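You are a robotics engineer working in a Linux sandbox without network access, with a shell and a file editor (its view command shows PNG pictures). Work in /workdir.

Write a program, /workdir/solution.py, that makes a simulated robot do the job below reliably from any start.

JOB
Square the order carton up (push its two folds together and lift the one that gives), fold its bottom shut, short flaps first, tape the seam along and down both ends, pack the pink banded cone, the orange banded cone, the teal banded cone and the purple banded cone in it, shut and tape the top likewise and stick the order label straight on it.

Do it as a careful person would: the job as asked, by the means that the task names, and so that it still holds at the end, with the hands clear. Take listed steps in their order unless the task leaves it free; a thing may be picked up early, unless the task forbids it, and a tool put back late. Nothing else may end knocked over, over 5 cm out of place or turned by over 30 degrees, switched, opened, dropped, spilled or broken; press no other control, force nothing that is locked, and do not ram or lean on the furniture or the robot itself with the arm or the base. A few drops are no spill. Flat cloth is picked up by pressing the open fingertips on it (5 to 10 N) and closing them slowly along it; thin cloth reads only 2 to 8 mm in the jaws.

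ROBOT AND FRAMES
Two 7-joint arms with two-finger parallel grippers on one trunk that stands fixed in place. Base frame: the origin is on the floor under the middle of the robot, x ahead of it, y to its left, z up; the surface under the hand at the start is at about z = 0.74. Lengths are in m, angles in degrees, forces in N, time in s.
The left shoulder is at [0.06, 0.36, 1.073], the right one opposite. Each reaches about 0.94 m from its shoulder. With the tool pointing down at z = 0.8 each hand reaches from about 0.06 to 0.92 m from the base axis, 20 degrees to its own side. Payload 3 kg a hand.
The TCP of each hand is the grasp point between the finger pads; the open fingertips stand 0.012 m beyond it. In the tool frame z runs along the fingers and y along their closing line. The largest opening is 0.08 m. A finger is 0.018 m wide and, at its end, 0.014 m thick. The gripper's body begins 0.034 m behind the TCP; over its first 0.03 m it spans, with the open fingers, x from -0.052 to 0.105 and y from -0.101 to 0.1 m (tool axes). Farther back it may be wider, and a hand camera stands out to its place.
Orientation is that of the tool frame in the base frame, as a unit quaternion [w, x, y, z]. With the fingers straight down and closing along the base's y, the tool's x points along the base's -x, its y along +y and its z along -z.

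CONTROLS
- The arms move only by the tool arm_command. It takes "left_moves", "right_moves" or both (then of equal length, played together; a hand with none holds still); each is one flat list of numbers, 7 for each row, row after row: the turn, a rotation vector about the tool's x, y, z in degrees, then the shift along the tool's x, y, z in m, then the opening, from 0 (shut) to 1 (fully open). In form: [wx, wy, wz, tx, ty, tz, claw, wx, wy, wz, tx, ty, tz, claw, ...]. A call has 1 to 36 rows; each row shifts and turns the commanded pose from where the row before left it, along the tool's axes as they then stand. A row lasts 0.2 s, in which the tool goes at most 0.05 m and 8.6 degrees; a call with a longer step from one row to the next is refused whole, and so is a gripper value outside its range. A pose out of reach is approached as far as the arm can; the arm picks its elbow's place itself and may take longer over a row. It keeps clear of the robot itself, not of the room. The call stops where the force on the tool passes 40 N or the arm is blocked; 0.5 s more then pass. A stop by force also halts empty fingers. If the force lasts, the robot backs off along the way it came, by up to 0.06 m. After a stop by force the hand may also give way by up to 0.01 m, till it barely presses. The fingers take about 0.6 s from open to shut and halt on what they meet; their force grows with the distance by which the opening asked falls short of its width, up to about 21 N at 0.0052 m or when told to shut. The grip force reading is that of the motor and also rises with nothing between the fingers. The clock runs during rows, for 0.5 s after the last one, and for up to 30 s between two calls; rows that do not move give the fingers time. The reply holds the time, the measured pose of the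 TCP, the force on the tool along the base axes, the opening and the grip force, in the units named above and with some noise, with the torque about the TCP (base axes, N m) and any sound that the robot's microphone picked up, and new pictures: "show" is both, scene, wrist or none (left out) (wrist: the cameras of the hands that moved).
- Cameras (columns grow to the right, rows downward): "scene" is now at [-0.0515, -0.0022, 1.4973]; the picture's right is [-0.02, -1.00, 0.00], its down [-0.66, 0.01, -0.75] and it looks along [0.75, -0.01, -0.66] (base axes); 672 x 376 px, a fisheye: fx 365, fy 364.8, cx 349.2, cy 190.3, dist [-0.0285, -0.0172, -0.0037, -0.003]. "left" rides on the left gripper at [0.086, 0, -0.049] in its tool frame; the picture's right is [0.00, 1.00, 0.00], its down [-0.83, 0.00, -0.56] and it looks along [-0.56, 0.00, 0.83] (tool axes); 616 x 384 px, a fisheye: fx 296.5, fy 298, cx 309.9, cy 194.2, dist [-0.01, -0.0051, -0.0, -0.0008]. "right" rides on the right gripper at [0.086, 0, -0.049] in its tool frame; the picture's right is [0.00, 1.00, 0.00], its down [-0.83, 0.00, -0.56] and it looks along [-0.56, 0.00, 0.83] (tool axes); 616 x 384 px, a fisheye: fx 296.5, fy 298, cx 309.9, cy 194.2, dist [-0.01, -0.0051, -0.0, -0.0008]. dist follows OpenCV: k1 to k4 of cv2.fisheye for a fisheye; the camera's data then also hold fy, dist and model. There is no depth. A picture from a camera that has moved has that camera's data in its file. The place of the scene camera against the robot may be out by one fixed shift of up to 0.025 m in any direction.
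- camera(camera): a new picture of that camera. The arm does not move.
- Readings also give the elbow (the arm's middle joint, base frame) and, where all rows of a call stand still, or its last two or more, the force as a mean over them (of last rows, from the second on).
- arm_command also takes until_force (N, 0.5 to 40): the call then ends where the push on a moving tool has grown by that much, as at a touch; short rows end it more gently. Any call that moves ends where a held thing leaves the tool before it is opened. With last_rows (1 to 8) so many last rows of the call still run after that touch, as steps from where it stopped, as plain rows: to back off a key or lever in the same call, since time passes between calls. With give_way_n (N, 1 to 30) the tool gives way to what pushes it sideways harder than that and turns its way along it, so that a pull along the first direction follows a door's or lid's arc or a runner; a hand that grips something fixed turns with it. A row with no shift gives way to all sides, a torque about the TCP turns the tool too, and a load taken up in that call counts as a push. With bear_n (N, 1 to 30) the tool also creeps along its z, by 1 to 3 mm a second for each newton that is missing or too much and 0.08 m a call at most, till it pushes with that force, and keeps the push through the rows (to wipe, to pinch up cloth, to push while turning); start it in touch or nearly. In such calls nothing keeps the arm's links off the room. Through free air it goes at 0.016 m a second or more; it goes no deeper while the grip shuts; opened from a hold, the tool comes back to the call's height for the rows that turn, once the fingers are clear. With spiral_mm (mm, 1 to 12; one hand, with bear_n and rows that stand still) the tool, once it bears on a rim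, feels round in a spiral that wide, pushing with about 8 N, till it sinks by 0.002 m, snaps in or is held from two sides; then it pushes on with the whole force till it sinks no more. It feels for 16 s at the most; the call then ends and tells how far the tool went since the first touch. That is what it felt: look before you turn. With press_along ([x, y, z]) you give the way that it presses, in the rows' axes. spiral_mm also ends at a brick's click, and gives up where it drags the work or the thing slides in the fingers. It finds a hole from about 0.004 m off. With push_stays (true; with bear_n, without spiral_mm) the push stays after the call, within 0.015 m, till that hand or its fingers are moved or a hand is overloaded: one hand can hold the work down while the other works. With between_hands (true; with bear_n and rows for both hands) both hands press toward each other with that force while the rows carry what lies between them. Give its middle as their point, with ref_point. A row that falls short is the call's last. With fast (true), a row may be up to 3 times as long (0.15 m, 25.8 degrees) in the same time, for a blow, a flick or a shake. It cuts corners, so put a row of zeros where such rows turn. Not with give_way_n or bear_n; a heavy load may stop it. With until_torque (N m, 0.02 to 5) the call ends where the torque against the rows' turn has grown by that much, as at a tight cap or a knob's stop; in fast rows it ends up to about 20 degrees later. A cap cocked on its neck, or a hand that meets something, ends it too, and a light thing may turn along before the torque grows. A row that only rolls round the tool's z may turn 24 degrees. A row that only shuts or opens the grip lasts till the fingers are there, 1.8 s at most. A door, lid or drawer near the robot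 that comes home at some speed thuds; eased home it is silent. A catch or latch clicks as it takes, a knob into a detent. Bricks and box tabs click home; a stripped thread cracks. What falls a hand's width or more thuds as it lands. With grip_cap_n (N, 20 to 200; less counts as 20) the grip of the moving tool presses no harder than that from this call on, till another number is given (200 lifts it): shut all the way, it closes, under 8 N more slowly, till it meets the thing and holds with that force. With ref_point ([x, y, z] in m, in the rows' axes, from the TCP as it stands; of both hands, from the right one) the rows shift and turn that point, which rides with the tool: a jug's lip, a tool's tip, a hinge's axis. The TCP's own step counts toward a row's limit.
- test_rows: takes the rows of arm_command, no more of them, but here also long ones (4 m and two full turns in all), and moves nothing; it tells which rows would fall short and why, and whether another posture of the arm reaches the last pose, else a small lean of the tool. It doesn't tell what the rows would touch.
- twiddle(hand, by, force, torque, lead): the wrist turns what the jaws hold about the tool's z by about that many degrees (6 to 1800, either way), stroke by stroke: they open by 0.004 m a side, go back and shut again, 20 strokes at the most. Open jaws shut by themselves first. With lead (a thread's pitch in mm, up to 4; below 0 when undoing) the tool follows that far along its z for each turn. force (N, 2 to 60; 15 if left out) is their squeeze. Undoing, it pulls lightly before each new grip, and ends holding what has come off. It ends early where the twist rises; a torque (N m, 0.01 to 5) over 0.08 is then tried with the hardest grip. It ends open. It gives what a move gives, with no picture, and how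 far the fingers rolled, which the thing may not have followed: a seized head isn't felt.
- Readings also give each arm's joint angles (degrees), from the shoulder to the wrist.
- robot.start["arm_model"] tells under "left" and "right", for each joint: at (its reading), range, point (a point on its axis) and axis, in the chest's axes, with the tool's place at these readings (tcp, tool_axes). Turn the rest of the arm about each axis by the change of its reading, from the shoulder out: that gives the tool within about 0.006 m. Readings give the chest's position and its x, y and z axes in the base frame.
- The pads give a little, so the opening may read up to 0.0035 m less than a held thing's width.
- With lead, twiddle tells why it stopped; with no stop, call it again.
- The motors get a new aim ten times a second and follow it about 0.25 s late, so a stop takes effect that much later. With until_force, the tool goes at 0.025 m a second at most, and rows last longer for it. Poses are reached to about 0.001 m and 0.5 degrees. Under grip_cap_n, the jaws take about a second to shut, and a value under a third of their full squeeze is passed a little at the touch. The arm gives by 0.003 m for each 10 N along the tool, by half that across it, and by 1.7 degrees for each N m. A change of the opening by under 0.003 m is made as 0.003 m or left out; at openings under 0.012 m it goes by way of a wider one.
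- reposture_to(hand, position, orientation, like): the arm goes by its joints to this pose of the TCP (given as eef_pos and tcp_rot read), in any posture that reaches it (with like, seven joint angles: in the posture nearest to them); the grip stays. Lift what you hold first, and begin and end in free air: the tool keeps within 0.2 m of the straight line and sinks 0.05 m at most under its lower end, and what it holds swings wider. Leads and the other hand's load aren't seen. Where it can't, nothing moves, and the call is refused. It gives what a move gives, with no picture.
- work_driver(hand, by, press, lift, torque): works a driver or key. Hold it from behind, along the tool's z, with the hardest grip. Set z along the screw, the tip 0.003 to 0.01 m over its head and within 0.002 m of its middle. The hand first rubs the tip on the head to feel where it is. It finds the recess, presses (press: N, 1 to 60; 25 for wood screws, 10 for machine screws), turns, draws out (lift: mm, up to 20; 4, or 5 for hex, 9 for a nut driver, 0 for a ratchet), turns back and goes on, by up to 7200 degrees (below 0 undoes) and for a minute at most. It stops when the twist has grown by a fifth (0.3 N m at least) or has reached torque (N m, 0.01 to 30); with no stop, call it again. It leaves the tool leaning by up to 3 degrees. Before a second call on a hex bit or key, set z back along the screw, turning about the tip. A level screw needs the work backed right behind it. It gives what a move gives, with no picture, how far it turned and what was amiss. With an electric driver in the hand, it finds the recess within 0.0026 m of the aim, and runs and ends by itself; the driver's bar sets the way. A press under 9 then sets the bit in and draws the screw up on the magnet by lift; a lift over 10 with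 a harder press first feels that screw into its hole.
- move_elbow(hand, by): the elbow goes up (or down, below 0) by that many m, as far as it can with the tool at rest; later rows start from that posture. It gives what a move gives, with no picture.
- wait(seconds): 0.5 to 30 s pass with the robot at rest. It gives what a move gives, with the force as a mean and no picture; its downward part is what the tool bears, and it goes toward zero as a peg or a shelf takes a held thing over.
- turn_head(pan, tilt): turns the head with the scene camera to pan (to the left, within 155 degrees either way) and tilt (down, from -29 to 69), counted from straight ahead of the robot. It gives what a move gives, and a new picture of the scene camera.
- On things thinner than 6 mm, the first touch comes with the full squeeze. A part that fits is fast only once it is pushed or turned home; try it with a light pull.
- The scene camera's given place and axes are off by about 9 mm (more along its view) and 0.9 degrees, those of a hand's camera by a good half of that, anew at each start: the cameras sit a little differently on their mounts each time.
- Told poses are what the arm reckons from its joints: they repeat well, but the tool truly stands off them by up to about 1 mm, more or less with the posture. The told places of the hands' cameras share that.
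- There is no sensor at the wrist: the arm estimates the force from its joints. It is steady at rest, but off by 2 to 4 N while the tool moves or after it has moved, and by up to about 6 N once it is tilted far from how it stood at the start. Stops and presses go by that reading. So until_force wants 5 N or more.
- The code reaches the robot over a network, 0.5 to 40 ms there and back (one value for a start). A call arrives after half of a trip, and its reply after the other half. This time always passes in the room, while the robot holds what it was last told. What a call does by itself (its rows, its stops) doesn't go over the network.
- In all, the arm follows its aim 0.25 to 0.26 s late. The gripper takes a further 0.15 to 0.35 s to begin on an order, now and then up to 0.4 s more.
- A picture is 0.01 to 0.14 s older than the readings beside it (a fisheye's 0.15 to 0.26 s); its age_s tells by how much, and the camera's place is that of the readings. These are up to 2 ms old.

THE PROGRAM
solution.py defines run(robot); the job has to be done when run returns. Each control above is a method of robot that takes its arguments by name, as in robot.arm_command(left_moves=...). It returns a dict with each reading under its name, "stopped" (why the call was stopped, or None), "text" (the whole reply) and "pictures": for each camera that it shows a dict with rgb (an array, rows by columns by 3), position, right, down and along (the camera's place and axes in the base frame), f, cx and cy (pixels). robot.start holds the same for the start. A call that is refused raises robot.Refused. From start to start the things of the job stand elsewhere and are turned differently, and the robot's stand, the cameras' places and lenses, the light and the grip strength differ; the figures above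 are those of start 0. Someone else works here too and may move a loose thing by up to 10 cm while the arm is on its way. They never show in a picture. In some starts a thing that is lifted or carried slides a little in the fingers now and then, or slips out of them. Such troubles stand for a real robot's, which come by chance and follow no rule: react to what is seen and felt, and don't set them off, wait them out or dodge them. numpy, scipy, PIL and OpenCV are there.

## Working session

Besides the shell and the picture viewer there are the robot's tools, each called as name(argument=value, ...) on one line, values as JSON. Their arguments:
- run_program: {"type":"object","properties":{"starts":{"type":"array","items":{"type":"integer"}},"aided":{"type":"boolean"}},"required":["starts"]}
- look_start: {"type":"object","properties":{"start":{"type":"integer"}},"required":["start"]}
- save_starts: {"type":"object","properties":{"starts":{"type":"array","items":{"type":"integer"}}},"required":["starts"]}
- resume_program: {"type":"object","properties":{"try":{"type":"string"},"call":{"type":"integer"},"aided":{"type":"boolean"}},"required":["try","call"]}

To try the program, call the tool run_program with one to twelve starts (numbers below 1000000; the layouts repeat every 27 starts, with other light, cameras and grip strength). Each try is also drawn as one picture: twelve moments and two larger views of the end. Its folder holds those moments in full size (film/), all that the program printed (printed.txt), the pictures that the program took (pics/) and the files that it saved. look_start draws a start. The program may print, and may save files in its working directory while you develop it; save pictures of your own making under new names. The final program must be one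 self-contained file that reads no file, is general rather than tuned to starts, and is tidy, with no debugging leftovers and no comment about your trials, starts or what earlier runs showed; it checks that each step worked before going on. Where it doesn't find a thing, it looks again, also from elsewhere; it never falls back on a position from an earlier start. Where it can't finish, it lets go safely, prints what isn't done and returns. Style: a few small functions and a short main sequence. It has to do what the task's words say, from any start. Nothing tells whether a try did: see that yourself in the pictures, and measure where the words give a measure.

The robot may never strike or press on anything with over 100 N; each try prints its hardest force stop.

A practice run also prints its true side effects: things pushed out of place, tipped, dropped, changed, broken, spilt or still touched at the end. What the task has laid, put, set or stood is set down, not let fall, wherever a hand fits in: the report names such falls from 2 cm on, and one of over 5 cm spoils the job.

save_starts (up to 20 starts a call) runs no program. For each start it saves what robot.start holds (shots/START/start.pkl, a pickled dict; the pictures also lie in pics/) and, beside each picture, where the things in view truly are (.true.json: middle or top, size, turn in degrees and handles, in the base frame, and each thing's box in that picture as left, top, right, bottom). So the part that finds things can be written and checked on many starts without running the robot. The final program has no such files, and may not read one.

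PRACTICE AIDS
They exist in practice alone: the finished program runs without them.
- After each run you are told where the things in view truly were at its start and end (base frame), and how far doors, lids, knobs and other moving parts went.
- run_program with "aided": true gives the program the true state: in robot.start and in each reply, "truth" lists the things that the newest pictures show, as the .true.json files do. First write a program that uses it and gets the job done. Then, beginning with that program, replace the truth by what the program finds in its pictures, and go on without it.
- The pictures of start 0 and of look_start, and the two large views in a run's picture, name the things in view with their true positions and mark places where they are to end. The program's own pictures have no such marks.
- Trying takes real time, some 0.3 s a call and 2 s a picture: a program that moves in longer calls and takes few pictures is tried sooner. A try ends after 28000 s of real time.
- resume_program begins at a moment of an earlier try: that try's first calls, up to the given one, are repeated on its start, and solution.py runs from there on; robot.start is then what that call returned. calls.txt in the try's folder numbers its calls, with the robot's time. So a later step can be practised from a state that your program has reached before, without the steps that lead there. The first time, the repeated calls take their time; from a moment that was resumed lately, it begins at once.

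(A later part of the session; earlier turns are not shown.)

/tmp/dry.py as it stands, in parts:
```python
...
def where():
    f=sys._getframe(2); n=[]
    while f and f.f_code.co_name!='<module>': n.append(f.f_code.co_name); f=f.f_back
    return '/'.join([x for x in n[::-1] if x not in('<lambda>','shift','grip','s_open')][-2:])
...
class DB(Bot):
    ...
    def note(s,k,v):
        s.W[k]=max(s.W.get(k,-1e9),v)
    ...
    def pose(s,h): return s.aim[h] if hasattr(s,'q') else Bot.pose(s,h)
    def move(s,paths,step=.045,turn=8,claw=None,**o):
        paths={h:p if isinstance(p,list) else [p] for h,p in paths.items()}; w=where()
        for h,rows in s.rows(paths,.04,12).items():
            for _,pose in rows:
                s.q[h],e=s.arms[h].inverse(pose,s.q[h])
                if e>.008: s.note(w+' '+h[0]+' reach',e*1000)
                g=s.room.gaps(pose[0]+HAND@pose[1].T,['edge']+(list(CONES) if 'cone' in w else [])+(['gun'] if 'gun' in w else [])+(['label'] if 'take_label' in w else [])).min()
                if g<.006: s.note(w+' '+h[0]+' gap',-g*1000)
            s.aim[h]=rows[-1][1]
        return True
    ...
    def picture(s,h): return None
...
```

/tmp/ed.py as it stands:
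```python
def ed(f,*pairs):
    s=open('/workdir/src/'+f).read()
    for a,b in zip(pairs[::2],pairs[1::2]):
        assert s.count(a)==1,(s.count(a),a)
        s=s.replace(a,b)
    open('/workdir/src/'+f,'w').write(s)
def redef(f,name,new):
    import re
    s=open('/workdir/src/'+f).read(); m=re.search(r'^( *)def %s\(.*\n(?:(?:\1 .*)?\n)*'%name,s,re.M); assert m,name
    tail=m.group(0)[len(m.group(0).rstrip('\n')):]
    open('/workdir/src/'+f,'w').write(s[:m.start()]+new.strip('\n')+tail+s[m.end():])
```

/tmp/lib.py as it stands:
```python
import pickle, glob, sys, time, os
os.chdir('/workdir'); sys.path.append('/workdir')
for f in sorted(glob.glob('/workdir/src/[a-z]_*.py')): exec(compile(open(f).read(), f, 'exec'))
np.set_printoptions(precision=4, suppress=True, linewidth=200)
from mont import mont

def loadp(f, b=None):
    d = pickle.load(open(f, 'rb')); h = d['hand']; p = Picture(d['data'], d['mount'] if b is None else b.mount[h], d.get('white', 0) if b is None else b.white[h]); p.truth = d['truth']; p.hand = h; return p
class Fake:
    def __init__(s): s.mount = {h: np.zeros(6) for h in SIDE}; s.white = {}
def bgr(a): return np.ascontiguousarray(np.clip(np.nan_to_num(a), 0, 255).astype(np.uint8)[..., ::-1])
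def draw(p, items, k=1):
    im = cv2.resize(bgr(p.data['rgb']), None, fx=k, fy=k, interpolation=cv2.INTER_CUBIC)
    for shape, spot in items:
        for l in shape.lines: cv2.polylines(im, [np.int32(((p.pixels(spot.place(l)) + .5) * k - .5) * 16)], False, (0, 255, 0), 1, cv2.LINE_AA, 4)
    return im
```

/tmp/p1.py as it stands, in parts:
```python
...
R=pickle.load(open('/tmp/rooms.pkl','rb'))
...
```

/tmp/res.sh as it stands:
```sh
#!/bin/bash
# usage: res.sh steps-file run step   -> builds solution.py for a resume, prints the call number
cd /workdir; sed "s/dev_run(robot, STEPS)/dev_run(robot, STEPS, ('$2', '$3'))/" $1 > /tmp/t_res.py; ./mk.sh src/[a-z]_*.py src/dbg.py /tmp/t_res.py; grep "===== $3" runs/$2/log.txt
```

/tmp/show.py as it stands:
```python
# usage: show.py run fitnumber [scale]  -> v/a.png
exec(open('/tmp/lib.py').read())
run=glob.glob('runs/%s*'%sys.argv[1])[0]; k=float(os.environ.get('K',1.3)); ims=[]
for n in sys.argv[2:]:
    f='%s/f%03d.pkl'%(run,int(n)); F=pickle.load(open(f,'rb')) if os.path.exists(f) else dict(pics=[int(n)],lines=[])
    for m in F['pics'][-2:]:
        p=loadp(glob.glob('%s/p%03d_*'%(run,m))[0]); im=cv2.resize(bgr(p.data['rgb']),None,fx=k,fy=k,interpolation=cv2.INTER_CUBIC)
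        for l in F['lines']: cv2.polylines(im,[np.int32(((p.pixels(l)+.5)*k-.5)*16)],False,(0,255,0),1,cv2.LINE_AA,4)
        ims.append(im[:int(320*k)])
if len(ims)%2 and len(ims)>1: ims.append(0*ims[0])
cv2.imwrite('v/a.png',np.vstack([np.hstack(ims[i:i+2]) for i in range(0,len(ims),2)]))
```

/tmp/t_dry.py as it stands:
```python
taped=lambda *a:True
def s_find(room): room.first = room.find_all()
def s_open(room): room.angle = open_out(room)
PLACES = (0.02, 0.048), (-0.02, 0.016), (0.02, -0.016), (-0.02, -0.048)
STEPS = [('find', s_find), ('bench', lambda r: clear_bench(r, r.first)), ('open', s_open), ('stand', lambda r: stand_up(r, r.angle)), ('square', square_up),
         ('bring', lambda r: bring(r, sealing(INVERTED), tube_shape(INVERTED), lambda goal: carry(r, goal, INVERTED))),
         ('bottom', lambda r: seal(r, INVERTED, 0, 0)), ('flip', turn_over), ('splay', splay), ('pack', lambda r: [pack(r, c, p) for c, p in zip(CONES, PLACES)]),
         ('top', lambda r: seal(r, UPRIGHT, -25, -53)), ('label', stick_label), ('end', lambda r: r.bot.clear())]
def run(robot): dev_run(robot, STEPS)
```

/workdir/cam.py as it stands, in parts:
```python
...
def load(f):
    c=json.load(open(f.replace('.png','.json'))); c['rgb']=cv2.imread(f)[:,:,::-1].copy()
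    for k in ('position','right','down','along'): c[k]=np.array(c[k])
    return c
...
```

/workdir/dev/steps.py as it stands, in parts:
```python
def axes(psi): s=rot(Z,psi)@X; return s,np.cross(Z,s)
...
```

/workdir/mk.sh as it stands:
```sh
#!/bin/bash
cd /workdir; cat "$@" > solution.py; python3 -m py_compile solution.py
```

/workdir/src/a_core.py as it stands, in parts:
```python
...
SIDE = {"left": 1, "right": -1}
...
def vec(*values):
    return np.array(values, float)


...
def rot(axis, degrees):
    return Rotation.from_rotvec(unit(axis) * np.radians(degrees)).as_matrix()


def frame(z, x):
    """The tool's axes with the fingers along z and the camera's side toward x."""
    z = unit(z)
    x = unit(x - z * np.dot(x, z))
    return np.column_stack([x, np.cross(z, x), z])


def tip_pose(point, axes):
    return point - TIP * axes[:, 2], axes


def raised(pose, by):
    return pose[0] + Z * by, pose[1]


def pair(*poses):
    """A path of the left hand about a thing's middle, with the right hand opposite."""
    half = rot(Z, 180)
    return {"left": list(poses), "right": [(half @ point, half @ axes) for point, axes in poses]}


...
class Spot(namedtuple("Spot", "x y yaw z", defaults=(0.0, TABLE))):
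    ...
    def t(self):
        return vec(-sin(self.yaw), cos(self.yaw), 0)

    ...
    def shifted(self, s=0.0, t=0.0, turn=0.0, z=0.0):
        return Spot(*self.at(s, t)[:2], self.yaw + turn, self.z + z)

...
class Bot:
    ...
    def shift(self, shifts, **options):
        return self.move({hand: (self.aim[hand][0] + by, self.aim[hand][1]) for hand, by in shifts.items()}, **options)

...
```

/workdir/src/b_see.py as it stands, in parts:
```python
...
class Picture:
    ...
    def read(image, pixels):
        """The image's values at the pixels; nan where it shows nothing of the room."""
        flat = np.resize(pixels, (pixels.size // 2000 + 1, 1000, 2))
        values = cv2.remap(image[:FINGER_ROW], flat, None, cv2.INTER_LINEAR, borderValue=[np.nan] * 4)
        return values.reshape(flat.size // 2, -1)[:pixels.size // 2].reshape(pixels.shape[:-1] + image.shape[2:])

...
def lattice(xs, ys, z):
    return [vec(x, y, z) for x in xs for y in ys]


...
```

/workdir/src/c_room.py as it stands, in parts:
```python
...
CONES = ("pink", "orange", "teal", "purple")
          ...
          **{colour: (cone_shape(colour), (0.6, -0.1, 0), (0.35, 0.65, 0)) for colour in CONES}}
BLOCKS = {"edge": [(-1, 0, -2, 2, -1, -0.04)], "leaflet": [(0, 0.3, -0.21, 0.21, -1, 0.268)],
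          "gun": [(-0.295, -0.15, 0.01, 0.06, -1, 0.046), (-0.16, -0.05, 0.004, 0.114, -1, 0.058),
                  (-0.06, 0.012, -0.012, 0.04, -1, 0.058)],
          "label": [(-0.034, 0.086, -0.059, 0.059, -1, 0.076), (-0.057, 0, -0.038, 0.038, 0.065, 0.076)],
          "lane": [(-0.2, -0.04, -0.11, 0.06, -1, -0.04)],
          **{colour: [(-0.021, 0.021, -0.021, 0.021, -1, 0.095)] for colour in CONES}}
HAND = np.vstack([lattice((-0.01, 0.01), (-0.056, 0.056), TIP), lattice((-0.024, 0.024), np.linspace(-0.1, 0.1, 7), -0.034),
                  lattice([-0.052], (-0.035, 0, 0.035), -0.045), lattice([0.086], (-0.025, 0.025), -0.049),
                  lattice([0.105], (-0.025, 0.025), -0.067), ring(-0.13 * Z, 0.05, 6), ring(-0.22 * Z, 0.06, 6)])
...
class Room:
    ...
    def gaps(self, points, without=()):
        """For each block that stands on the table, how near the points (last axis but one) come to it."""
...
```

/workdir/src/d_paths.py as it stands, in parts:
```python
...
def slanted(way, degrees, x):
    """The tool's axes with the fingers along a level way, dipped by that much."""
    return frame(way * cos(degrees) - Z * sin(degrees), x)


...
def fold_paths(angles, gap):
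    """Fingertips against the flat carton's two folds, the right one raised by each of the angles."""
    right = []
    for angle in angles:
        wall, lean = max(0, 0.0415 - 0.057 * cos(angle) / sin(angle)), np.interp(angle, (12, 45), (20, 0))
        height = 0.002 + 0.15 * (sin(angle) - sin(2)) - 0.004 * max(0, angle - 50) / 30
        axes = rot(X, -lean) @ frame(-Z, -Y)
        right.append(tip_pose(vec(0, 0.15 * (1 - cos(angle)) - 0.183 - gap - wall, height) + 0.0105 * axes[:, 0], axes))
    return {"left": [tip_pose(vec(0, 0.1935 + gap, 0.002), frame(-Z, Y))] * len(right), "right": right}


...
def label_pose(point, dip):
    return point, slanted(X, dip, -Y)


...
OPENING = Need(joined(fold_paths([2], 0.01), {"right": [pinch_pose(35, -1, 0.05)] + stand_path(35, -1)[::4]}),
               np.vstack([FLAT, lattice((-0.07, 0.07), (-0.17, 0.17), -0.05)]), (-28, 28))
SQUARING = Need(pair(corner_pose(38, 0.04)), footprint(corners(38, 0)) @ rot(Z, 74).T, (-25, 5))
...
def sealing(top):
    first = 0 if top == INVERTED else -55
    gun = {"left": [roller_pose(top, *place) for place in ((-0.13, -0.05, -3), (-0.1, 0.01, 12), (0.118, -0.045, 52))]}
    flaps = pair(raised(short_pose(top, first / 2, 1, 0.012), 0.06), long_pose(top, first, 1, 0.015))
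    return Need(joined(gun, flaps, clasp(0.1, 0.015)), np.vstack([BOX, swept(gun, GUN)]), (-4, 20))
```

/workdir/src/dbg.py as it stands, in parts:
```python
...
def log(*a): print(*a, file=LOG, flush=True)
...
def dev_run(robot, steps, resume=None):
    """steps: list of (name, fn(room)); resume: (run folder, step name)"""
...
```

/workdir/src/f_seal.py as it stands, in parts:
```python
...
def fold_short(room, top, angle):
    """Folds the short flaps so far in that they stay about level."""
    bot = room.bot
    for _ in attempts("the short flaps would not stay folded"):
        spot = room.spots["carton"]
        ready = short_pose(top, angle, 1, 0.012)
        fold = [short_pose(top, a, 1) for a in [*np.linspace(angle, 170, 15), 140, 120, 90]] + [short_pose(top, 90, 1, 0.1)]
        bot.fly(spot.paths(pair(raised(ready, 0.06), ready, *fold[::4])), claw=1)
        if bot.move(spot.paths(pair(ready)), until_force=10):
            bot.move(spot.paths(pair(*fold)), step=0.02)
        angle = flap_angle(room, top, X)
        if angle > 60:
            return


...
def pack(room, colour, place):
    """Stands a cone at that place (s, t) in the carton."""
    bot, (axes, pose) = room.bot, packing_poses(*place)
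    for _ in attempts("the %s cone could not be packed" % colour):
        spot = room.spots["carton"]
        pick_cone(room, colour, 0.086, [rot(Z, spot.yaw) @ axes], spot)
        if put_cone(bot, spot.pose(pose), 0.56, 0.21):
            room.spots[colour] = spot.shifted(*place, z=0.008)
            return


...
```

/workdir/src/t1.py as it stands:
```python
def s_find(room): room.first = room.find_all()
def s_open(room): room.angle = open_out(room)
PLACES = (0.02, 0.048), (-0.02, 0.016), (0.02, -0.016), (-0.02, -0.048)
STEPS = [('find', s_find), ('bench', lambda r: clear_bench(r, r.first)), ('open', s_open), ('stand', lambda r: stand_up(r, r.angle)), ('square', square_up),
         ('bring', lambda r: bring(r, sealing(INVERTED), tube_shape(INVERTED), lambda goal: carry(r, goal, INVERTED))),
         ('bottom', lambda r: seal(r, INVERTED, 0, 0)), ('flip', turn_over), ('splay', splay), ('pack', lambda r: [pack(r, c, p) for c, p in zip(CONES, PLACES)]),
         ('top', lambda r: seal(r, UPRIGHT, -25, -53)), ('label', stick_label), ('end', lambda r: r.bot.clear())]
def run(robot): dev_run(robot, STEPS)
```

```bash
cd /workdir; python3 - <<'E'
exec(open('/tmp/ed.py').read())
ed('c_room.py','"edge": [(-1, 0, -2','"edge": [(-1, -0.025, -2')
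ed('d_paths.py','lattice((-0.07, 0.07), (-0.17, 0.17), -0.05)','lattice((-0.095, 0.095), (-0.17, 0.17), -0.05)','first / 2, 1, 0.012), 0.06)','first / 2, 1, 0.012), 0.035)',
 'return point, slanted(X, dip, -Y)','return point, slanted(X, dip, -Y) @ rot(Y, 15)')
ed('f_seal.py','pair(raised(ready, 0.06), ready','pair(raised(ready, 0.035), ready')
s=open('/tmp/dry.py').read()
s=s.replace("g=s.room.gaps(pose[0]+HAND@pose[1].T,['edge']+(list(CONES) if 'cone' in w else [])+(['gun'] if 'gun' in w else [])+(['label'] if 'take_label' in w else [])).min()",
"wo=['edge','lane']+(list(CONES) if 'cone' in w else [])+(['gun'] if 'gun' in w else [])+(['label'] if 'take_label' in w else []); G=s.room.gaps(pose[0]+HAND@pose[1].T,wo); g=G.min(); nm=[n for n,bl in BLOCKS.items() if n in s.room.spots and n not in wo for _ in bl][G.argmin()]")
s=s.replace("s.note(w+' '+h[0]+' gap',-g*1000)","s.note(w+' '+h[0]+' gap:'+nm,-g*1000)").replace("w=where()\n","w=where(); s.prev=getattr(s,'last',''); s.last=s.prev if 'clear' in w[-5:] else w; w+='<'+s.prev if 'clear' in w[-5:] else ''\n")
open('/tmp/dry.py','w').write(s)
E
python3 - <<'E'
import pickle; R=pickle.load(open('/tmp/rooms.pkl','rb'))
for n in ('label','gun'): print(n,' '.join('%s:%.0f,%.0f,%.0f'%(k,R[k][n][0]*1000,R[k][n][1]*1000,R[k][n][2]) for k in map(str,range(27))))
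E
bash /tmp/dry.sh /tmp/t_dry.py | sed 's/stick_label\///g; s/turn_over\///g; s/seal\///g' | awk '/^ /{print prev; print; next}{prev=$0}' | sed -E 's/^([0-9]+) .* ([^ ]+ [^ ]+ [^ ]+) $/\1 \2/'
```

```text
label 0:684,-153,0 1:674,-103,26 2:659,-126,-6 3:767,-92,-11 4:716,-272,-3 5:737,-144,-22 6:744,-155,4 7:783,-354,-12 8:801,-200,4 9:739,-197,-11 10:565,-107,4 11:713,-316,19 12:607,-152,8 13:619,-61,-10 14:793,-107,-9 15:612,-196,-23 16:765,-175,0 17:711,-159,-25 18:599,-57,5 19:770,-173,9 20:658,-116,14 21:693,-98,10 22:642,-220,-24 23:620,-104,-21 24:743,-128,-28 25:728,-171,4 26:644,-52,-3
gun 0:687,380,0 1:666,382,2 2:752,372,-2 3:853,371,1 4:774,223,1 5:740,339,1 6:736,340,0 7:857,231,2 8:808,341,1 9:812,287,7 10:722,395,7 11:754,230,-1 12:628,340,3 13:684,442,1 14:793,358,-7 15:742,304,4 16:799,341,0 17:759,393,3 18:617,424,1 19:867,351,8 20:758,391,3 21:755,402,4 22:778,267,-3 23:719,384,0 24:810,359,1 25:743,358,-0 26:652,450,8
1 538,140,-0(0.3) 537,140,-0(0.2) 538,140,-0(0.1)
      open_out l gap:gun 5; fly/clear<stand_up r reach 529
3 582,73,-28(0.1) 558,76,7(0.2) 570,121,2(0.1)
      bring/transport r gap:purple 4
7 592,135,0(0.9) 591,132,-0(0.8) 621,25,2(0.3)
      bring/transport l gap:pink -15; bring/transport l gap:orange -9
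9 561,170,2(0.5) 563,160,-0(0.2) 569,169,3(0.2)
      fly/clear<pack/put_cone r reach 13
10 482,135,-4(0.7) 482,210,-4(0.5) 476,143,-6(0.1)
      open_out l gap:gun -5; open_out r gap:label 2; fly/clear<open_out l gap:gun -5; run_tape l reach 38
11 534,2,17(0.2) 534,2,17(0.1) 537,2,13(0.1)
      take_label/fly r reach 105; take_label/dappr r reach 100; take_label r reach 101; stick_label r reach 26
12 435,-33,-4(0.4) 435,-33,-4(0.3) 428,27,-7(0.2)
      pick_cone/fly r reach 43; pick_cone/dappr r reach 66; clear_bench/pick_cone r reach 66; clear_bench/put_cone r reach 40; fly/clear<square_up r reach 15; fold_short l gap:label 4; bring/transport r gap:purple -3; bring/transport r gap:teal 5
13 498,201,-4(0.4) 495,208,-4(0.3) 497,203,-4(0.1)
      fly/clear<stand_up r reach 31
14 609,151,16(0.6) 612,179,16(0.5) 626,144,10(0.1)
      stand_up r reach 29; fly/clear<stand_up r reach 529; fly/clear<pack/put_cone r reach 560
15 511,58,-3(0.4) 511,70,-3(0.2) 519,63,-2(0.1)
      open_out l gap:gun -2; fly/clear<open_out l gap:gun -2
18 416,-149,-1(0.8) 415,-149,-1(0.7) 430,131,-10(0.6)
      splay r reach 113; fold_short/fly r reach 89; fold_short r reach 116; bring/transport r gap:purple 1; bring/transport r gap:orange -6; take_label r gap:pink -7
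19 607,210,8(1.0) 607,210,6(0.5) 623,110,-1(0.3)
      transport l gap:gun -3; fly/clear<pack/put_cone r reach 63; pack/put_cone r reach 364; run_tape r reach 418; fly/clear<run_tape r reach 559; fly/clear<put_gun r reach 556; bring/transport l gap:pink -15
21 561,135,-28(0.0) 548,143,4(0.1) 548,143,4(0.0)
      fly/clear<stand_up r reach 529
23 486,148,-4(0.5) 485,151,-4(0.4) 484,155,-3(0.1)
      run_tape l reach 29
24 547,65,-28(0.0) 537,65,8(0.1) 528,116,6(0.2)
      bring/transport r gap:purple 4
26 434,-61,-3(0.3) 433,-61,-3(0.2) 444,129,-3(0.4)
      fold_short l gap:label 4; bring/transport r gap:pink -7; bring/transport r gap:orange -7; take_label r gap:pink -17; take_label r gap:teal 0
```

```bash
cd /workdir; python3 - <<'E'
exec(open('/tmp/ed.py').read())
ed('d_paths.py','''    return {"left": [tip_pose(vec(0, 0.1935 + gap, 0.002), frame(-Z, Y))] * len(right), "right": right}''',
'''    axes = rot(X, 20) @ frame(-Z, Y)
    return {"left": [tip_pose(vec(0, 0.183 + gap, 0.002) + 0.0105 * axes[:, 0], axes)] * len(right), "right": right}''')
ed('f_seal.py','room.spots[colour] = spot.shifted(*place, z=0.008)','del room.spots[colour]')
E
/tmp/res.sh src/t1.py 050_start0 bring
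```

```text
===== bring after call 154
```

resume_program(try="050_start0", call=154, aided=true)

```text
start 0: the program ran to its end; ended at 710 s after 274 calls; force stops 1, the hardest at 47 N; side effects: none; picture: runs/051_start0/film.png
truly, at the start (base frame, m): pink banded cone middle [0.464, -0.086, 0.787], turned -110.0 degrees; order carton inside top [0.523, 0.246, 0.818], turned -102.0 degrees; orange banded cone middle [0.514, -0.206, 0.787], turned 45.0 degrees; teal banded cone middle [0.559, -0.075, 0.787], turned 72.0 degrees; purple banded cone middle [0.384, -0.12, 0.787], turned 94.0 degrees; order label middle [0.684, -0.153, 0.815], turned -90.0 degrees; label feeder middle [0.71, -0.153, 0.777], turned -90.0 degrees; order carton left bottom flap middle [0.49, 0.284, 0.748], turned to 0.0 degrees (shut 90.0, open 0.0); order carton left wall middle [0.583, 0.264, 0.748], turned to 2.0 degrees (shut 90.0, open 0.0); red tape gun middle [0.549, 0.434, 0.769], turned 1.0 degrees; order carton front bottom flap middle [0.48, 0.255, 0.742], turned to 0.0 degrees (shut 90.0, open 0.0); order carton left top flap middle [0.676, 0.244, 0.748], turned to 0.0 degrees (shut 90.0, open 0.0); order carton front top flap middle [0.673, 0.214, 0.742], turned to 0.0 degrees (shut 90.0, open 0.0); order carton back wall middle [0.545, 0.088, 0.751], turned to 178.0 degrees (shut 90.0, open 0.0); order carton back bottom flap middle [0.449, 0.109, 0.751], turned to 0.0 degrees (shut 90.0, open 0.0); order carton right bottom flap middle [0.446, 0.079, 0.744], turned to -0.0 degrees (shut 90.0, open 0.0)
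truly, at the end (base frame, m): order carton middle [0.515, 0.046, 0.876], turned 115.0 degrees; pink banded cone middle [0.405, -0.469, 0.787], turned -110.0 degrees; order carton inside top [0.445, 0.014, 0.931], turned 115.0 degrees; orange banded cone middle [0.626, -0.468, 0.787], turned 45.0 degrees; teal banded cone middle [0.555, -0.569, 0.787], turned 72.0 degrees; purple banded cone middle [0.514, -0.469, 0.787], turned 94.0 degrees; order label middle [0.684, -0.153, 0.815], turned -90.0 degrees; order carton right bottom flap middle [0.416, 0.076, 0.935], turned to 87.2 degrees (shut 90.0, open 0.0); order carton front bottom flap middle [0.487, 0.034, 0.96], turned to 53.1 degrees (shut 90.0, open 0.0); order carton back bottom flap middle [0.403, -0.006, 0.96], turned to 53.1 degrees (shut 90.0, open 0.0); order carton left bottom flap middle [0.474, -0.048, 0.935], turned to 87.2 degrees (shut 90.0, open 0.0); order carton right wall middle [0.4, 0.111, 0.876], turned to 89.9 degrees (shut 90.0, open 0.0); order carton left wall middle [0.49, -0.083, 0.876], turned to 89.9 degrees (shut 90.0, open 0.0); order carton back wall middle [0.376, -0.019, 0.876], turned to 90.1 degrees (shut 90.0, open 0.0); order carton right top flap middle [0.4, 0.11, 0.782], turned to 0.7 degrees (shut 90.0, open 0.0); order carton left top flap middle [0.491, -0.084, 0.782], turned to -1.0 degrees (shut 90.0, open 0.0)
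truly, parts that move: order carton left bottom flap turns from 90 (shut) to 0 (open) degrees: 0 at the start, 0 to 93.1 on the way, 87.2 at the end; order carton left wall turns from 90 (shut) to 0 (open) degrees: 2 at the start, 2 to 135 on the way, 89.9 at the end; order carton front bottom flap turns from 90 (shut) to 0 (open) degrees: 0 at the start, -1.3 to 90.3 on the way, 53.1 at the end; order carton left top flap turns from 90 (shut) to 0 (open) degrees: 0 at the start, -1.3 to 0 on the way, -1 at the end; order carton front top flap turns from 90 (shut) to 0 (open) degrees: 0 at the start, -0.2 to 3.6 on the way, 2 at the end; order carton back wall turns from 90 (shut) to 0 (open) degrees: 178 at the start, 45 to 178 on the way, 90.1 at the end; order carton back bottom flap turns from 90 (shut) to 0 (open) degrees: 0 at the start, -2.7 to 90.3 on the way, 53.1 at the end; order carton right bottom flap turns from 90 (shut) to 0 (open) degrees: -0 at the start, -0 to 95.3 on the way, 87.2 at the end
FAILED bottom Failed('the seam could not be taped')
```

```bash
cd /workdir; cat runs/051_start0/log.txt | cut -c1-170 | head -100
```

```text
===== bring after call 154
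  fit bring/look [21, 22] card 569,81,24.7 a90 c0.65 s0.43 guess 569,78,27.4 true 568,82,25.5 bw=90 lw=90 rw=90
  plan bring 552,82,7.4 cost 0.11 here 0.35
[166 276] bring/carry | r 602,12,994 e0,0,0 a0 F0,3,-2 o56 
[167 277] bring/carry | r 601,12,994 e0,0,0 a0 F0,3,-2 o3 
[168 280] bring/carry | r 562,6,1006 e0,0,0 a0 F1,3,-3 o3 
[169 281] bring/carry | r 562,6,995 e0,0,1 a0 F-1,2,1 o3 
[170 282] bring/carry | r 562,6,994 e0,0,0 a0 F0,2,0 o40 
  fit bring/look [23, 24] card 561,82,4.4 a90 c0.96 s0.37 guess 552,82,7.4 true 563,83,7.5 bw=98 lw=82 rw=82
  plan bring 552,82,7.4 cost 0.11 here 0.16
===== bottom after call 178
[183 305] seal/fold_short | l 737,79,999 e0,-1,0 a0 F-2,0,1 o80 | r 384,85,999 e0,0,0 a0 F1,1,-1 o80 
[184 311] seal/fold_short | l 674,75,1044 e0,0,0 a0 F-2,0,1 o80 | r 447,90,1044 e-1,0,0 a0 F1,1,-1 o80 
  fit flap_angle/look [25, 26] card 560,83,4.0 a94 c0.98 s0.40 guess 561,82,4.4 true 560,84,4.0 bw=93 lbf=93 lw=87 rbf=95 rw=87
[197 337] seal/fold_long | l 552,191,1001 e0,0,1 a0 F-3,3,3 o80 | r 567,-26,1000 e0,-1,0 a0 F0,4,-4 o80 
[198 340] seal/fold_long | l 557,131,953 e0,-1,4 a0 F-3,3,12 o80 | r 564,34,952 e1,1,4 a0 F0,3,6 o80 
[199 342] seal/fold_long | l 558,132,954 e1,-1,8 a0 F-2,1,17 o80 | r 563,38,959 e0,1,3 a0 F-2,3,4 o80 
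[200 344] seal/fold_long | r 608,80,957 e0,-1,1 a0 F0,0,2 o80 
[201 345] seal/fold_long | r 608,80,954 e0,0,11 a0 F-5,-2,19 o80 
[202 347] seal/fold_long | l 550,240,1074 e1,0,0 a0 F-4,1,3 o80 
[206 354] take_gun/approach | l 598,417,991 e0,0,1 a0 F-2,0,1 o64 
  fit take_gun/approach [27] red 691,387,1.1 a0 c1.00 s0.70 guess 690,385,0.8
[209 357] seal/take_gun | l 509,417,820 e0,0,0 a0 F-1,0,1 o64 
[210 360] seal/take_gun | l 508,417,770 e0,0,0 a0 F-2,-1,2 o64 
[211 361] seal/take_gun | l 509,417,770 e0,0,0 a0 F-3,0,3 o22 
[212 364] seal/take_gun | l 509,417,1021 e1,0,1 a0 F-3,0,-4 o22 
[216 372] seal/run_tape | l 383,71,1067 e0,0,0 a0 F-4,3,-1 o22 T-0.04 
[217 373] seal/run_tape | l 392,72,1067 e0,0,0 a0 F-5,2,-3 o22 T0.02 
[218 374] run_tape/press | l 396,72,1067 e0,0,0 a0 F-5,4,-3 o22 T0.03 
[219 375] run_tape/press | l 399,72,1067 e0,0,0 a0 F-6,2,-3 o22 T0.07 
[220 376] run_tape/press | l 404,72,1068 e0,0,0 a0 F-5,3,-4 o22 T-0.14 
[221 376] run_tape/press | l 406,72,1068 e0,0,0 a0 F-5,1,-3 o22 T-0.00 
[222 377] run_tape/press | l 410,73,1067 e0,0,0 a0 F-5,4,-3 o22 T-0.01 
[223 378] run_tape/press | l 413,72,1067 e-1,-1,0 a1 F-7,4,-1 o22 T-0.42 
[224 378] run_tape/press | l 414,72,1067 e-1,0,0 a1 F-8,1,-3 o22 T-0.40 
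[225 379] run_tape/press | l 415,72,1066 e-2,-1,-1 a1 F-9,1,-1 o22 T-0.56 
[226 380] run_tape/press | l 416,73,1066 e-2,0,-1 a1 F-8,2,-1 o22 T-0.58 
[227 381] run_tape/press | l 417,72,1067 e-2,-1,0 a1 F-9,2,-2 o22 T-0.66 
[228 381] run_tape/press | l 418,72,1067 e-2,-1,0 a1 F-9,3,-2 o22 T-0.73 
[229 388] seal/run_tape | l 498,78,1136 e-3,0,-2 a0 F-5,2,-3 o22 T0.07 
[230 388] run_tape/press | l 498,78,1134 e-3,-1,-2 a0 F-4,2,-2 o22 T0.12 
[231 389] run_tape/press | l 498,79,1132 e-3,0,-1 a0 F-4,3,-1 o22 T-0.02 
[232 390] run_tape/press | l 498,78,1130 e-3,0,-2 a0 F-4,3,-1 o22 T0.07 
[233 390] run_tape/press | l 498,79,1128 e-3,0,-2 a0 F-5,3,-3 o22 T0.12 
[234 391] run_tape/press | l 498,79,1126 e-3,0,-1 a0 F-5,4,-1 o22 T0.09 
[235 392] run_tape/press | l 498,79,1123 e-3,0,-2 a0 F-5,3,0 o22 T-0.07 
[236 393] run_tape/press | l 498,79,1122 e-3,0,-1 a0 F-4,3,1 o22 T0.01 
[237 394] seal/run_tape | l 517,80,1123 e-3,0,-1 a0 F-5,2,-1 o22 T-0.01 
[238 396] seal/run_tape | r 568,18,975 e3,0,1 a0 F11,4,0 o80 
[239 397] seal/run_tape | r 567,18,954 e3,0,11 a0 F2,5,22 o80 
[240 404] seal/run_tape | l 769,97,1097 e-3,0,-1 a0 F-4,2,1 o26 T-0.40 
[241 409] seal/run_tape | l 805,100,1026 e-3,0,1 a1 F-3,3,8 o32 T-1.24 
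[242 410] seal/run_tape | l 764,97,1054 e-2,0,1 a2 F-3,3,10 o36 T-1.58 
[243 412] seal/run_tape | l 793,99,1042 e-4,0,1 a2 F-5,3,6 o36 T-1.43 
[244 417] seal/run_tape | l 548,242,1189 e-3,0,-2 a0 F-4,2,-3 o22 T0.04 
[245 418] seal/run_tape | r 565,18,1014 e0,0,0 a0 F0,3,-4 o80 
[249 427] seal/put_gun | l 509,417,801 e1,0,1 a0 F-2,0,-1 o22 
[250 428] seal/put_gun | l 509,416,776 e1,-1,8 a0 F-2,1,2 o22 STOP stopped in row 1 (left hand): the force on the tool changed by as much
[251 430] seal/put_gun | l 509,416,777 e-1,0,0 a0 F-3,-1,2 o64 
[252 431] seal/put_gun | l 509,417,876 e0,1,0 a0 F-3,0,0 o64 
  fit flap_angle/look [28, 29] card 534,42,-18.3 a53 c0.91 s0.44 guess 560,83,4.0 true 534,44,-18.1 bbf=53 bw=90 fbf=53 lbf=87 rbf=87 rw=90
  fit flap_angle/look [30, 31] card 535,42,-17.5 a53 c0.95 s0.45 guess 534,42,-18.3 true 534,44,-18.1 bbf=53 bw=90 fbf=53 lbf=87 rbf=87 rw=90
[273 466] seal/fold_long | l 553,101,987 e-1,-1,0 a0 F-3,4,0 o80 | r 516,-19,987 e0,0,0 a0 F3,3,-4 o80 
[274 469] seal/fold_long | l 550,88,953 e0,-1,4 a0 F-4,3,12 o80 | r 520,-6,952 e0,0,4 a0 F3,2,7 o80 
[275 470] seal/fold_long | l 551,89,954 e1,-1,8 a0 F-2,-1,18 o80 | r 521,-1,958 e0,0,2 a0 F2,1,2 o80 
[276 473] seal/fold_long | r 578,21,957 e0,-1,1 a0 F0,2,2 o80 
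[277 474] seal/fold_long | r 578,21,953 e0,-1,10 a0 F-3,1,18 o80 
[278 476] seal/fold_long | l 582,192,1074 e0,0,0 a0 F-4,1,2 o80 
[282 482] take_gun/approach | l 599,418,990 e0,-1,0 a0 F-2,-1,1 o64 
  fit take_gun/approach [32] red 712,390,1.9 a0 c1.00 s0.71 guess 691,387,1.1
[285 485] take_gun/approach | l 619,420,990 e0,0,0 a0 F-3,0,0 o64 
  fit take_gun/approach [33] red 712,389,1.7 a0 c1.00 s0.71 guess 712,390,1.9
[288 488] seal/take_gun | l 530,417,820 e0,0,0 a0 F-2,-1,1 o64 
[289 490] seal/take_gun | l 530,417,769 e0,0,-1 a0 F-3,0,2 o64 
[290 491] seal/take_gun | l 529,417,770 e-1,0,0 a0 F-2,0,2 o22 
[291 494] seal/take_gun | l 530,417,1020 e1,0,0 a0 F-2,0,-4 o22 
[295 502] seal/run_tape | l 364,95,1067 e-1,0,0 a0 F-4,2,-3 o22 T0.05 
[296 503] seal/run_tape | l 374,93,1067 e0,1,0 a0 F-5,2,-3 o22 T0.18 
[297 504] run_tape/press | l 377,92,1067 e0,1,0 a0 F-5,3,-3 o22 T0.19 
[298 505] run_tape/press | l 381,90,1067 e0,0,0 a0 F-4,4,-4 o22 T0.15 
[299 505] run_tape/press | l 385,90,1067 e0,1,0 a0 F-4,3,-3 o22 T0.06 
[300 506] run_tape/press | l 387,89,1067 e-1,1,0 a0 F-5,3,-6 o22 T0.08 
[301 507] run_tape/press | l 390,87,1067 e-1,0,0 a1 F-6,3,-5 o22 T-0.23 
[302 507] run_tape/press | l 391,86,1068 e-1,0,0 a1 F-8,2,-4 o22 T-0.25 
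[303 508] run_tape/press | l 393,86,1067 e-2,0,0 a1 F-9,2,-4 o22 T-0.19 
[304 509] run_tape/press | l 395,85,1067 e-2,0,0 a1 F-9,3,-3 o22 T-0.16 
[305 510] run_tape/press | l 396,84,1067 e-3,-1,0 a2 F-9,2,-3 o22 T-0.33 
[306 510] run_tape/press | l 397,84,1067 e-3,0,0 a2 F-9,2,-5 o22 T-0.47 
[307 511] run_tape/press | l 397,84,1067 e-3,0,0 a2 F-9,3,-4 o22 T-0.43 
[308 512] run_tape/press | l 398,84,1067 e-3,0,0 a2 F-9,2,-4 o22 T-0.51 
[309 512] run_tape/press | l 398,84,1067 e-3,0,0 a2 F-9,2,-4 o22 T-0.47 
[310 513] run_tape/press | l 400,83,1066 e-3,-1,-1 a2 F-8,2,-3 o22 T-0.55 
[311 520] seal/run_tape | l 480,59,1138 e0,0,0 a0 F-5,4,-5 o22 T0.20 
[312 521] run_tape/press | l 481,59,1136 e1,0,1 a0 F-4,2,-4 o22 T0.22 
[313 522] run_tape/press | l 480,59,1133 e0,0,0 a0 F-4,2,-3 o22 T0.18 
[314 522] run_tape/press | l 481,59,1131 e1,0,0 a0 F-4,2,-3 o22 T0.17 
[315 523] run_tape/press | l 481,59,1129 e1,0,0 a0 F-5,3,-3 o22 T0.19 
[316 524] run_tape/press | l 481,59,1128 e0,0,0 a0 F-4,2,-2 o22 T0.24 
[317 525] run_tape/press | l 480,59,1126 e0,0,0 a0 F-4,3,-2 o22 T0.12 
[318 525] run_tape/press | l 481,59,1125 e0,0,0 a0 F-5,3,-3 o22 T0.23 
```

```bash
cd /workdir; grep -n -A8 "def gs\|def gun_pose" dev/*.py | head -40; grep -v "^\[\|^ *b" runs/041_start16/printed.txt | cut -c1-200 | head -20; python3 - <<'E'
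import pickle,glob
d=pickle.load(open(glob.glob('/workdir/runs/051*/p027*')[0],'rb')); print(d['truth'])
E
```

```text
dev/dbg.py:34:def gun_pose(roller,t,lean):
dev/dbg.py-35-    R=rot(t,lean)@frame(-t,Z); return roller-R@ROLLER,R
dev/dbg.py:36:def gs(b):
dev/dbg.py-37-    r=b.r.wait(seconds=.5); print('     F',r['left_force'],'T',r['left_torque'],r['left_opening'],'R',r['right_force'])
     F [-0.7, -1.1, -3.1] T [-0.21, 0.78, -0.07] 0.022 R [-6.9, -1.5, 18.4]
     F [0.7, 0.2, -2.7] T [-0.14, 0.5, -0.14] 0.022 R [-4.5, -0.4, 17.7]
{'order carton': {'name': 'order carton', 'centre': [0.558, 0.164, 0.876], 'size': [0.21, 0.121, 0.004], 'yaw': -176.0, 'tilt': 90, 'foot_top_z': [0.816, 0.937]}, 'pink banded cone': {'name': 'pink banded cone', 'centre': [0.405, -0.469, 0.787], 'size': [0.046, 0.044, 0.095], 'yaw': -110.0, 'tilt': 0, 'foot_top_z': [0.74, 0.835]}, 'order carton inside': {'name': 'order carton inside', 'top': [0.564, 0.088, 0.931], 'size': [0.198, 0.138], 'yaw': -176.0}, 'orange banded cone': {'name': 'orange banded cone', 'centre': [0.626, -0.468, 0.787], 'size': [0.046, 0.044, 0.095], 'yaw': 45.0, 'tilt': 0, 'foot_top_z': [0.74, 0.835]}, 'teal banded cone': {'name': 'teal banded cone', 'centre': [0.555, -0.569, 0.787], 'size': [0.046, 0.044, 0.095], 'yaw': 72.0, 'tilt': 0, 'foot_top_z': [0.74, 0.835]}, 'purple banded cone': {'name': 'purple banded cone', 'centre': [0.514, -0.469, 0.787], 'size': [0.046, 0.044, 0.095], 'yaw': 94.0, 'tilt': 0, 'foot_top_z': [0.74, 0.835]}, 'order label': {'name': 'order label', 'centre': [0.684, -0.153, 0.815], 'size': [0.076, 0.114, 0.0], 'yaw': -90.0, 'tilt': 0, 'foot_top_z': [0.814, 0.816]}, 'order carton left bottom flap': {'name': 'order carton left bottom flap', 'centre': [0.636, 0.092, 0.933], 'handles': [[0.609, 0.064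, 0.933]], 'moves': 'turns', 'axis': [0.12, -0.99, 0.0], 'pivot': [0.674, 0.096, 0.933], 'now': 90.0, 'shut_open': [90.0, 0.0]}, 'order carton back bottom flap': {'name': 'order carton back bottom flap', 'centre': [0.574, 0.05, 0.937], 'handles': [[0.537, 0.077, 0.937]], 'moves': 'turns', 'axis': [-1.0, -0.08, 0.0], 'pivot': [0.577, 0.012, 0.937], 'now': 90.3, 'shut_open': [90.0, 0.0]}, 'order carton front bottom flap': {'name': 'order carton front bottom flap', 'centre': [0.561, 0.126, 0.937], 'handles': [[0.597, 0.099, 0.937]], 'moves': 'turns', 'axis': [1.0, 0.08, 0.0], 'pivot': [0.558, 0.164, 0.937], 'now': 90.3, 'shut_open': [90.0, 0.0]}, 'order carton left wall': {'name': 'order carton left wall', 'centre': [0.674, 0.096, 0.876], 'moves': 'turns', 'axis': [0.0, 0.0, 1.0], 'pivot': [0.681, 0.021, 0.876], 'now': 92.4, 'shut_open': [90.0, 0.0]}, 'order carton back wall': {'name': 'order carton back wall', 'centre': [0.577, 0.012, 0.876], 'moves': 'turns', 'axis': [0.0, 0.0, 1.0], 'pivot': [0.472, 0.005, 0.876], 'now': 87.6, 'shut_open': [90.0, 0.0]}, 'order carton right bottom flap': {'name': 'order carton right bottom flap', 'centre': [0.499, 0.084, 0.933], 'handles': [[0.526, 0.112, 0.933]], 'moves': 'turns', 'axis': [-0.12, 0.99, 0.0], 'pivot': [0.461, 0.08, 0.933], 'now': 90.0, 'shut_open': [90.0, 0.0]}, 'order carton right wall': {'name': 'order carton right wall', 'centre': [0.461, 0.079, 0.876], 'moves': 'turns', 'axis': [0.0, 0.0, 1.0], 'pivot': [0.454, 0.154, 0.876], 'now': 92.4, 'shut_open': [90.0, 0.0]}, 'order carton left top flap': {'name': 'order carton left top flap', 'centre': [0.675, 0.096, 0.781], 'handles': [[0.675, 0.096, 0.752]], 'moves': 'turns', 'axis': [-0.12, 0.99, 0.0], 'pivot': [0.674, 0.096, 0.82], 'now': -1.3, 'shut_open': [90.0, 0.0]}, 'order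 carton back top flap': {'name': 'order carton back top flap', 'centre': [0.577, 0.011, 0.778], 'handles': [[0.577, 0.01, 0.748]], 'moves': 'turns', 'axis': [1.0, 0.08, 0.0], 'pivot': [0.577, 0.012, 0.816], 'now': -1.1, 'shut_open': [90.0, 0.0]}}
```

View /workdir/runs/051_start0/film.png

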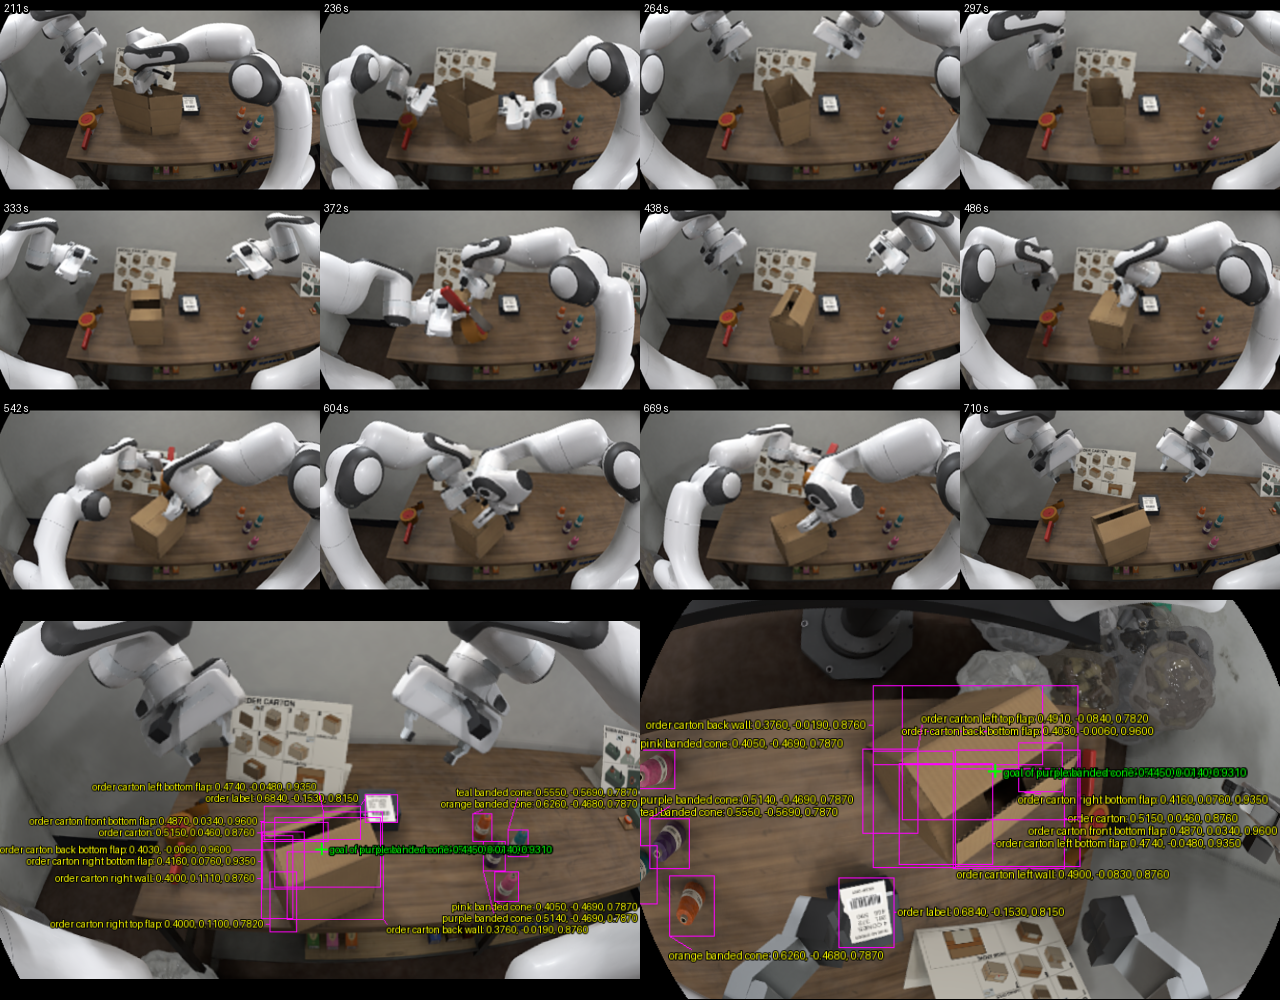

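```bash
cd /workdir; cat > /tmp/t_x.py <<'E'
def s_x(room):
    bot = room.bot; bot.aim = {h: bot.pose(h) for h in SIDE}; bot.claw = dict(left=0, right=1); bot.pinning = 'right'
    def see():
        p = bot.picture('left'); r = bot.robot.camera(camera='scene')
        log([t for t in r['truth'] if 'gun' in t['name']], bot.reply['left_torque'], bot.reply['left_finger_force'], bot.pose('left')[0])
    see()
    for dz in (.01, .03, .1, .1):
        bot.shift({'left': Z * dz}, step=.01); see()
def run(robot): dev_run(robot, [('bottom', s_x)], ('051_start0', 'bottom'))
E
./mk.sh src/[a-z]_*.py src/dbg.py /tmp/t_x.py
```

```text
(no output)
```

resume_program(try="051_start0", call=211, aided=true)

```text
start 0: the program ran to its end; ended at 373 s after 19 calls; force stops 0; side effects: order carton back bottom is still touched; order carton front bottom is still touched; order gun is still touched; picture: runs/052_start0/film.png
truly, at the start (base frame, m): pink banded cone middle [0.464, -0.086, 0.787], turned -110.0 degrees; order carton inside top [0.523, 0.246, 0.818], turned -102.0 degrees; orange banded cone middle [0.514, -0.206, 0.787], turned 45.0 degrees; teal banded cone middle [0.559, -0.075, 0.787], turned 72.0 degrees; purple banded cone middle [0.384, -0.12, 0.787], turned 94.0 degrees; order label middle [0.684, -0.153, 0.815], turned -90.0 degrees; label feeder middle [0.71, -0.153, 0.777], turned -90.0 degrees; order carton left bottom flap middle [0.49, 0.284, 0.748], turned to 0.0 degrees (shut 90.0, open 0.0); order carton left wall middle [0.583, 0.264, 0.748], turned to 2.0 degrees (shut 90.0, open 0.0); red tape gun middle [0.549, 0.434, 0.769], turned 1.0 degrees; order carton front bottom flap middle [0.48, 0.255, 0.742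], turned to 0.0 degrees (shut 90.0, open 0.0); order carton left top flap middle [0.676, 0.244, 0.748], turned to 0.0 degrees (shut 90.0, open 0.0); order carton front top flap middle [0.673, 0.214, 0.742], turned to 0.0 degrees (shut 90.0, open 0.0); order carton back wall middle [0.545, 0.088, 0.751], turned to 178.0 degrees (shut 90.0, open 0.0); order carton back bottom flap middle [0.449, 0.109, 0.751], turned to 0.0 degrees (shut 90.0, open 0.0); order carton right bottom flap middle [0.446, 0.079, 0.744], turned to -0.0 degrees (shut 90.0, open 0.0)
truly, at the end (base frame, m): order carton middle [0.558, 0.164, 0.876], turned -176.0 degrees; pink banded cone middle [0.405, -0.469, 0.787], turned -110.0 degrees; order carton inside top [0.564, 0.088, 0.931], turned -176.0 degrees; orange banded cone middle [0.626, -0.468, 0.787], turned 45.0 degrees; teal banded cone middle [0.555, -0.569, 0.787], turned 72.0 degrees; purple banded cone middle [0.514, -0.469, 0.787], turned 94.0 degrees; order label middle [0.684, -0.153, 0.815], turned -90.0 degrees; order carton back bottom flap middle [0.574, 0.05, 0.937], turned to 90.3 degrees (shut 90.0, open 0.0); order carton front bottom flap middle [0.561, 0.126, 0.937], turned to 90.3 degrees (shut 90.0, open 0.0); red tape gun middle [0.543, 0.436, 0.988], turned 1.0 degrees; order carton left wall middle [0.674, 0.096, 0.876], turned to 92.4 degrees (shut 90.0, open 0.0); order carton back wall middle [0.577, 0.011, 0.876], turned to 87.6 degrees (shut 90.0, open 0.0); order carton right bottom flap middle [0.499, 0.084, 0.933], turned to 90.0 degrees (shut 90.0, open 0.0); order carton right wall middle [0.461, 0.079, 0.876], turned to 92.4 degrees (shut 90.0, open 0.0); order carton left top flap middle [0.675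, 0.096, 0.781], turned to -1.3 degrees (shut 90.0, open 0.0); order carton back top flap middle [0.577, 0.011, 0.778], turned to -1.0 degrees (shut 90.0, open 0.0)
truly, parts that move: order carton left bottom flap turns from 90 (shut) to 0 (open) degrees: 0 at the start, 0 to 93.1 on the way, 90 at the end; order carton left wall turns from 90 (shut) to 0 (open) degrees: 2 at the start, 2 to 92.4 on the way, 92.4 at the end; order carton front bottom flap turns from 90 (shut) to 0 (open) degrees: 0 at the start, -1.3 to 90.3 on the way, 90.3 at the end; order carton left top flap turns from 90 (shut) to 0 (open) degrees: 0 at the start, -1.3 to 0 on the way, -1.3 at the end; order carton front top flap turns from 90 (shut) to 0 (open) degrees: 0 at the start, 0 to 2.2 on the way, 2.2 at the end; order carton back wall turns from 90 (shut) to 0 (open) degrees: 178 at the start, 87.6 to 178 on the way, 87.6 at the end; order carton back bottom flap turns from 90 (shut) to 0 (open) degrees: 0 at the start, -2.7 to 90.3 on the way, 90.3 at the end; order carton right bottom flap turns from 90 (shut) to 0 (open) degrees: -0 at the start, -0 to 95.3 on the way, 90 at the end
```

```bash
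cd /workdir; cat runs/052_start0/log.txt | cut -c1-300; ls runs/052_start0 runs/052_start0/pics; K=1 python3 /tmp/show.py 052 25 26 27 29
```

```text
===== bottom after call 178
[{'name': 'red tape gun', 'centre': [0.549, 0.435, 0.769], 'size': [0.307, 0.125, 0.058], 'yaw': 1.0, 'tilt': 0, 'foot_top_z': [0.74, 0.798], 'handles': [[0.456, 0.417, 0.769]]}] [-0.31, -0.68, -0.11] 21.5 [0.5087 0.4171 0.7703]
[181 363] s_x | l 508,417,779 e-1,0,-2 a1 F-4,0,-4 o22 
[{'name': 'red tape gun', 'centre': [0.549, 0.435, 0.776], 'size': [0.307, 0.125, 0.058], 'yaw': 1.0, 'tilt': 3, 'foot_top_z': [0.739, 0.812], 'handles': [[0.456, 0.416, 0.78]]}] [-0.13, -0.14, -0.08] 21.1 [0.5084 0.417  0.7788]
[184 365] s_x | l 508,417,810 e0,0,0 a1 F-2,1,-4 o22 
[{'name': 'red tape gun', 'centre': [0.548, 0.435, 0.799], 'size': [0.307, 0.125, 0.058], 'yaw': 1.0, 'tilt': 12, 'foot_top_z': [0.738, 0.86], 'handles': [[0.457, 0.416, 0.819]]}] [-0.28, -0.04, 0.07] 21.1 [0.5086 0.4168 0.8098]
[187 369] s_x | l 508,417,910 e0,0,0 a1 F-2,0,-6 o22 
[{'name': 'red tape gun', 'centre': [0.547, 0.435, 0.895], 'size': [0.307, 0.125, 0.058], 'yaw': 1.0, 'tilt': 19, 'foot_top_z': [0.817, 0.973], 'handles': [[0.459, 0.417, 0.925]]}] [-0.25, -0.01, 0.01] 20.6 [0.5086 0.4169 0.9101]
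[190 372] s_x | l 508,417,1010 e0,0,0 a1 F-3,-2,-4 o22 
[{'name': 'red tape gun', 'centre': [0.543, 0.436, 0.988], 'size': [0.307, 0.125, 0.058], 'yaw': 1.0, 'tilt': 28, 'foot_top_z': [0.89, 1.086], 'handles': [[0.461, 0.416, 1.032]]}] [-0.04, -0.11, -0.02] 20.8 [0.5082 0.417  1.0095]
runs/052_start0:
calls.txt
film
film.png
log.txt
p025_s_x.see_left.pkl
p026_s_x.see_left.pkl
p027_s_x.see_left.pkl
p028_s_x.see_left.pkl
p029_s_x.see_left.pkl
pics
printed.txt
solution.py
st_bottom.pkl

runs/052_start0/pics:
257_left.json
257_left.png
258_scene.json
258_scene.png
261_left.json
261_left.png
262_scene.json
262_scene.png
265_left.json
265_left.png
266_scene.json
266_scene.png
269_left.json
269_left.png
270_scene.json
270_scene.png
273_left.json
273_left.png
274_scene.json
274_scene.png
```

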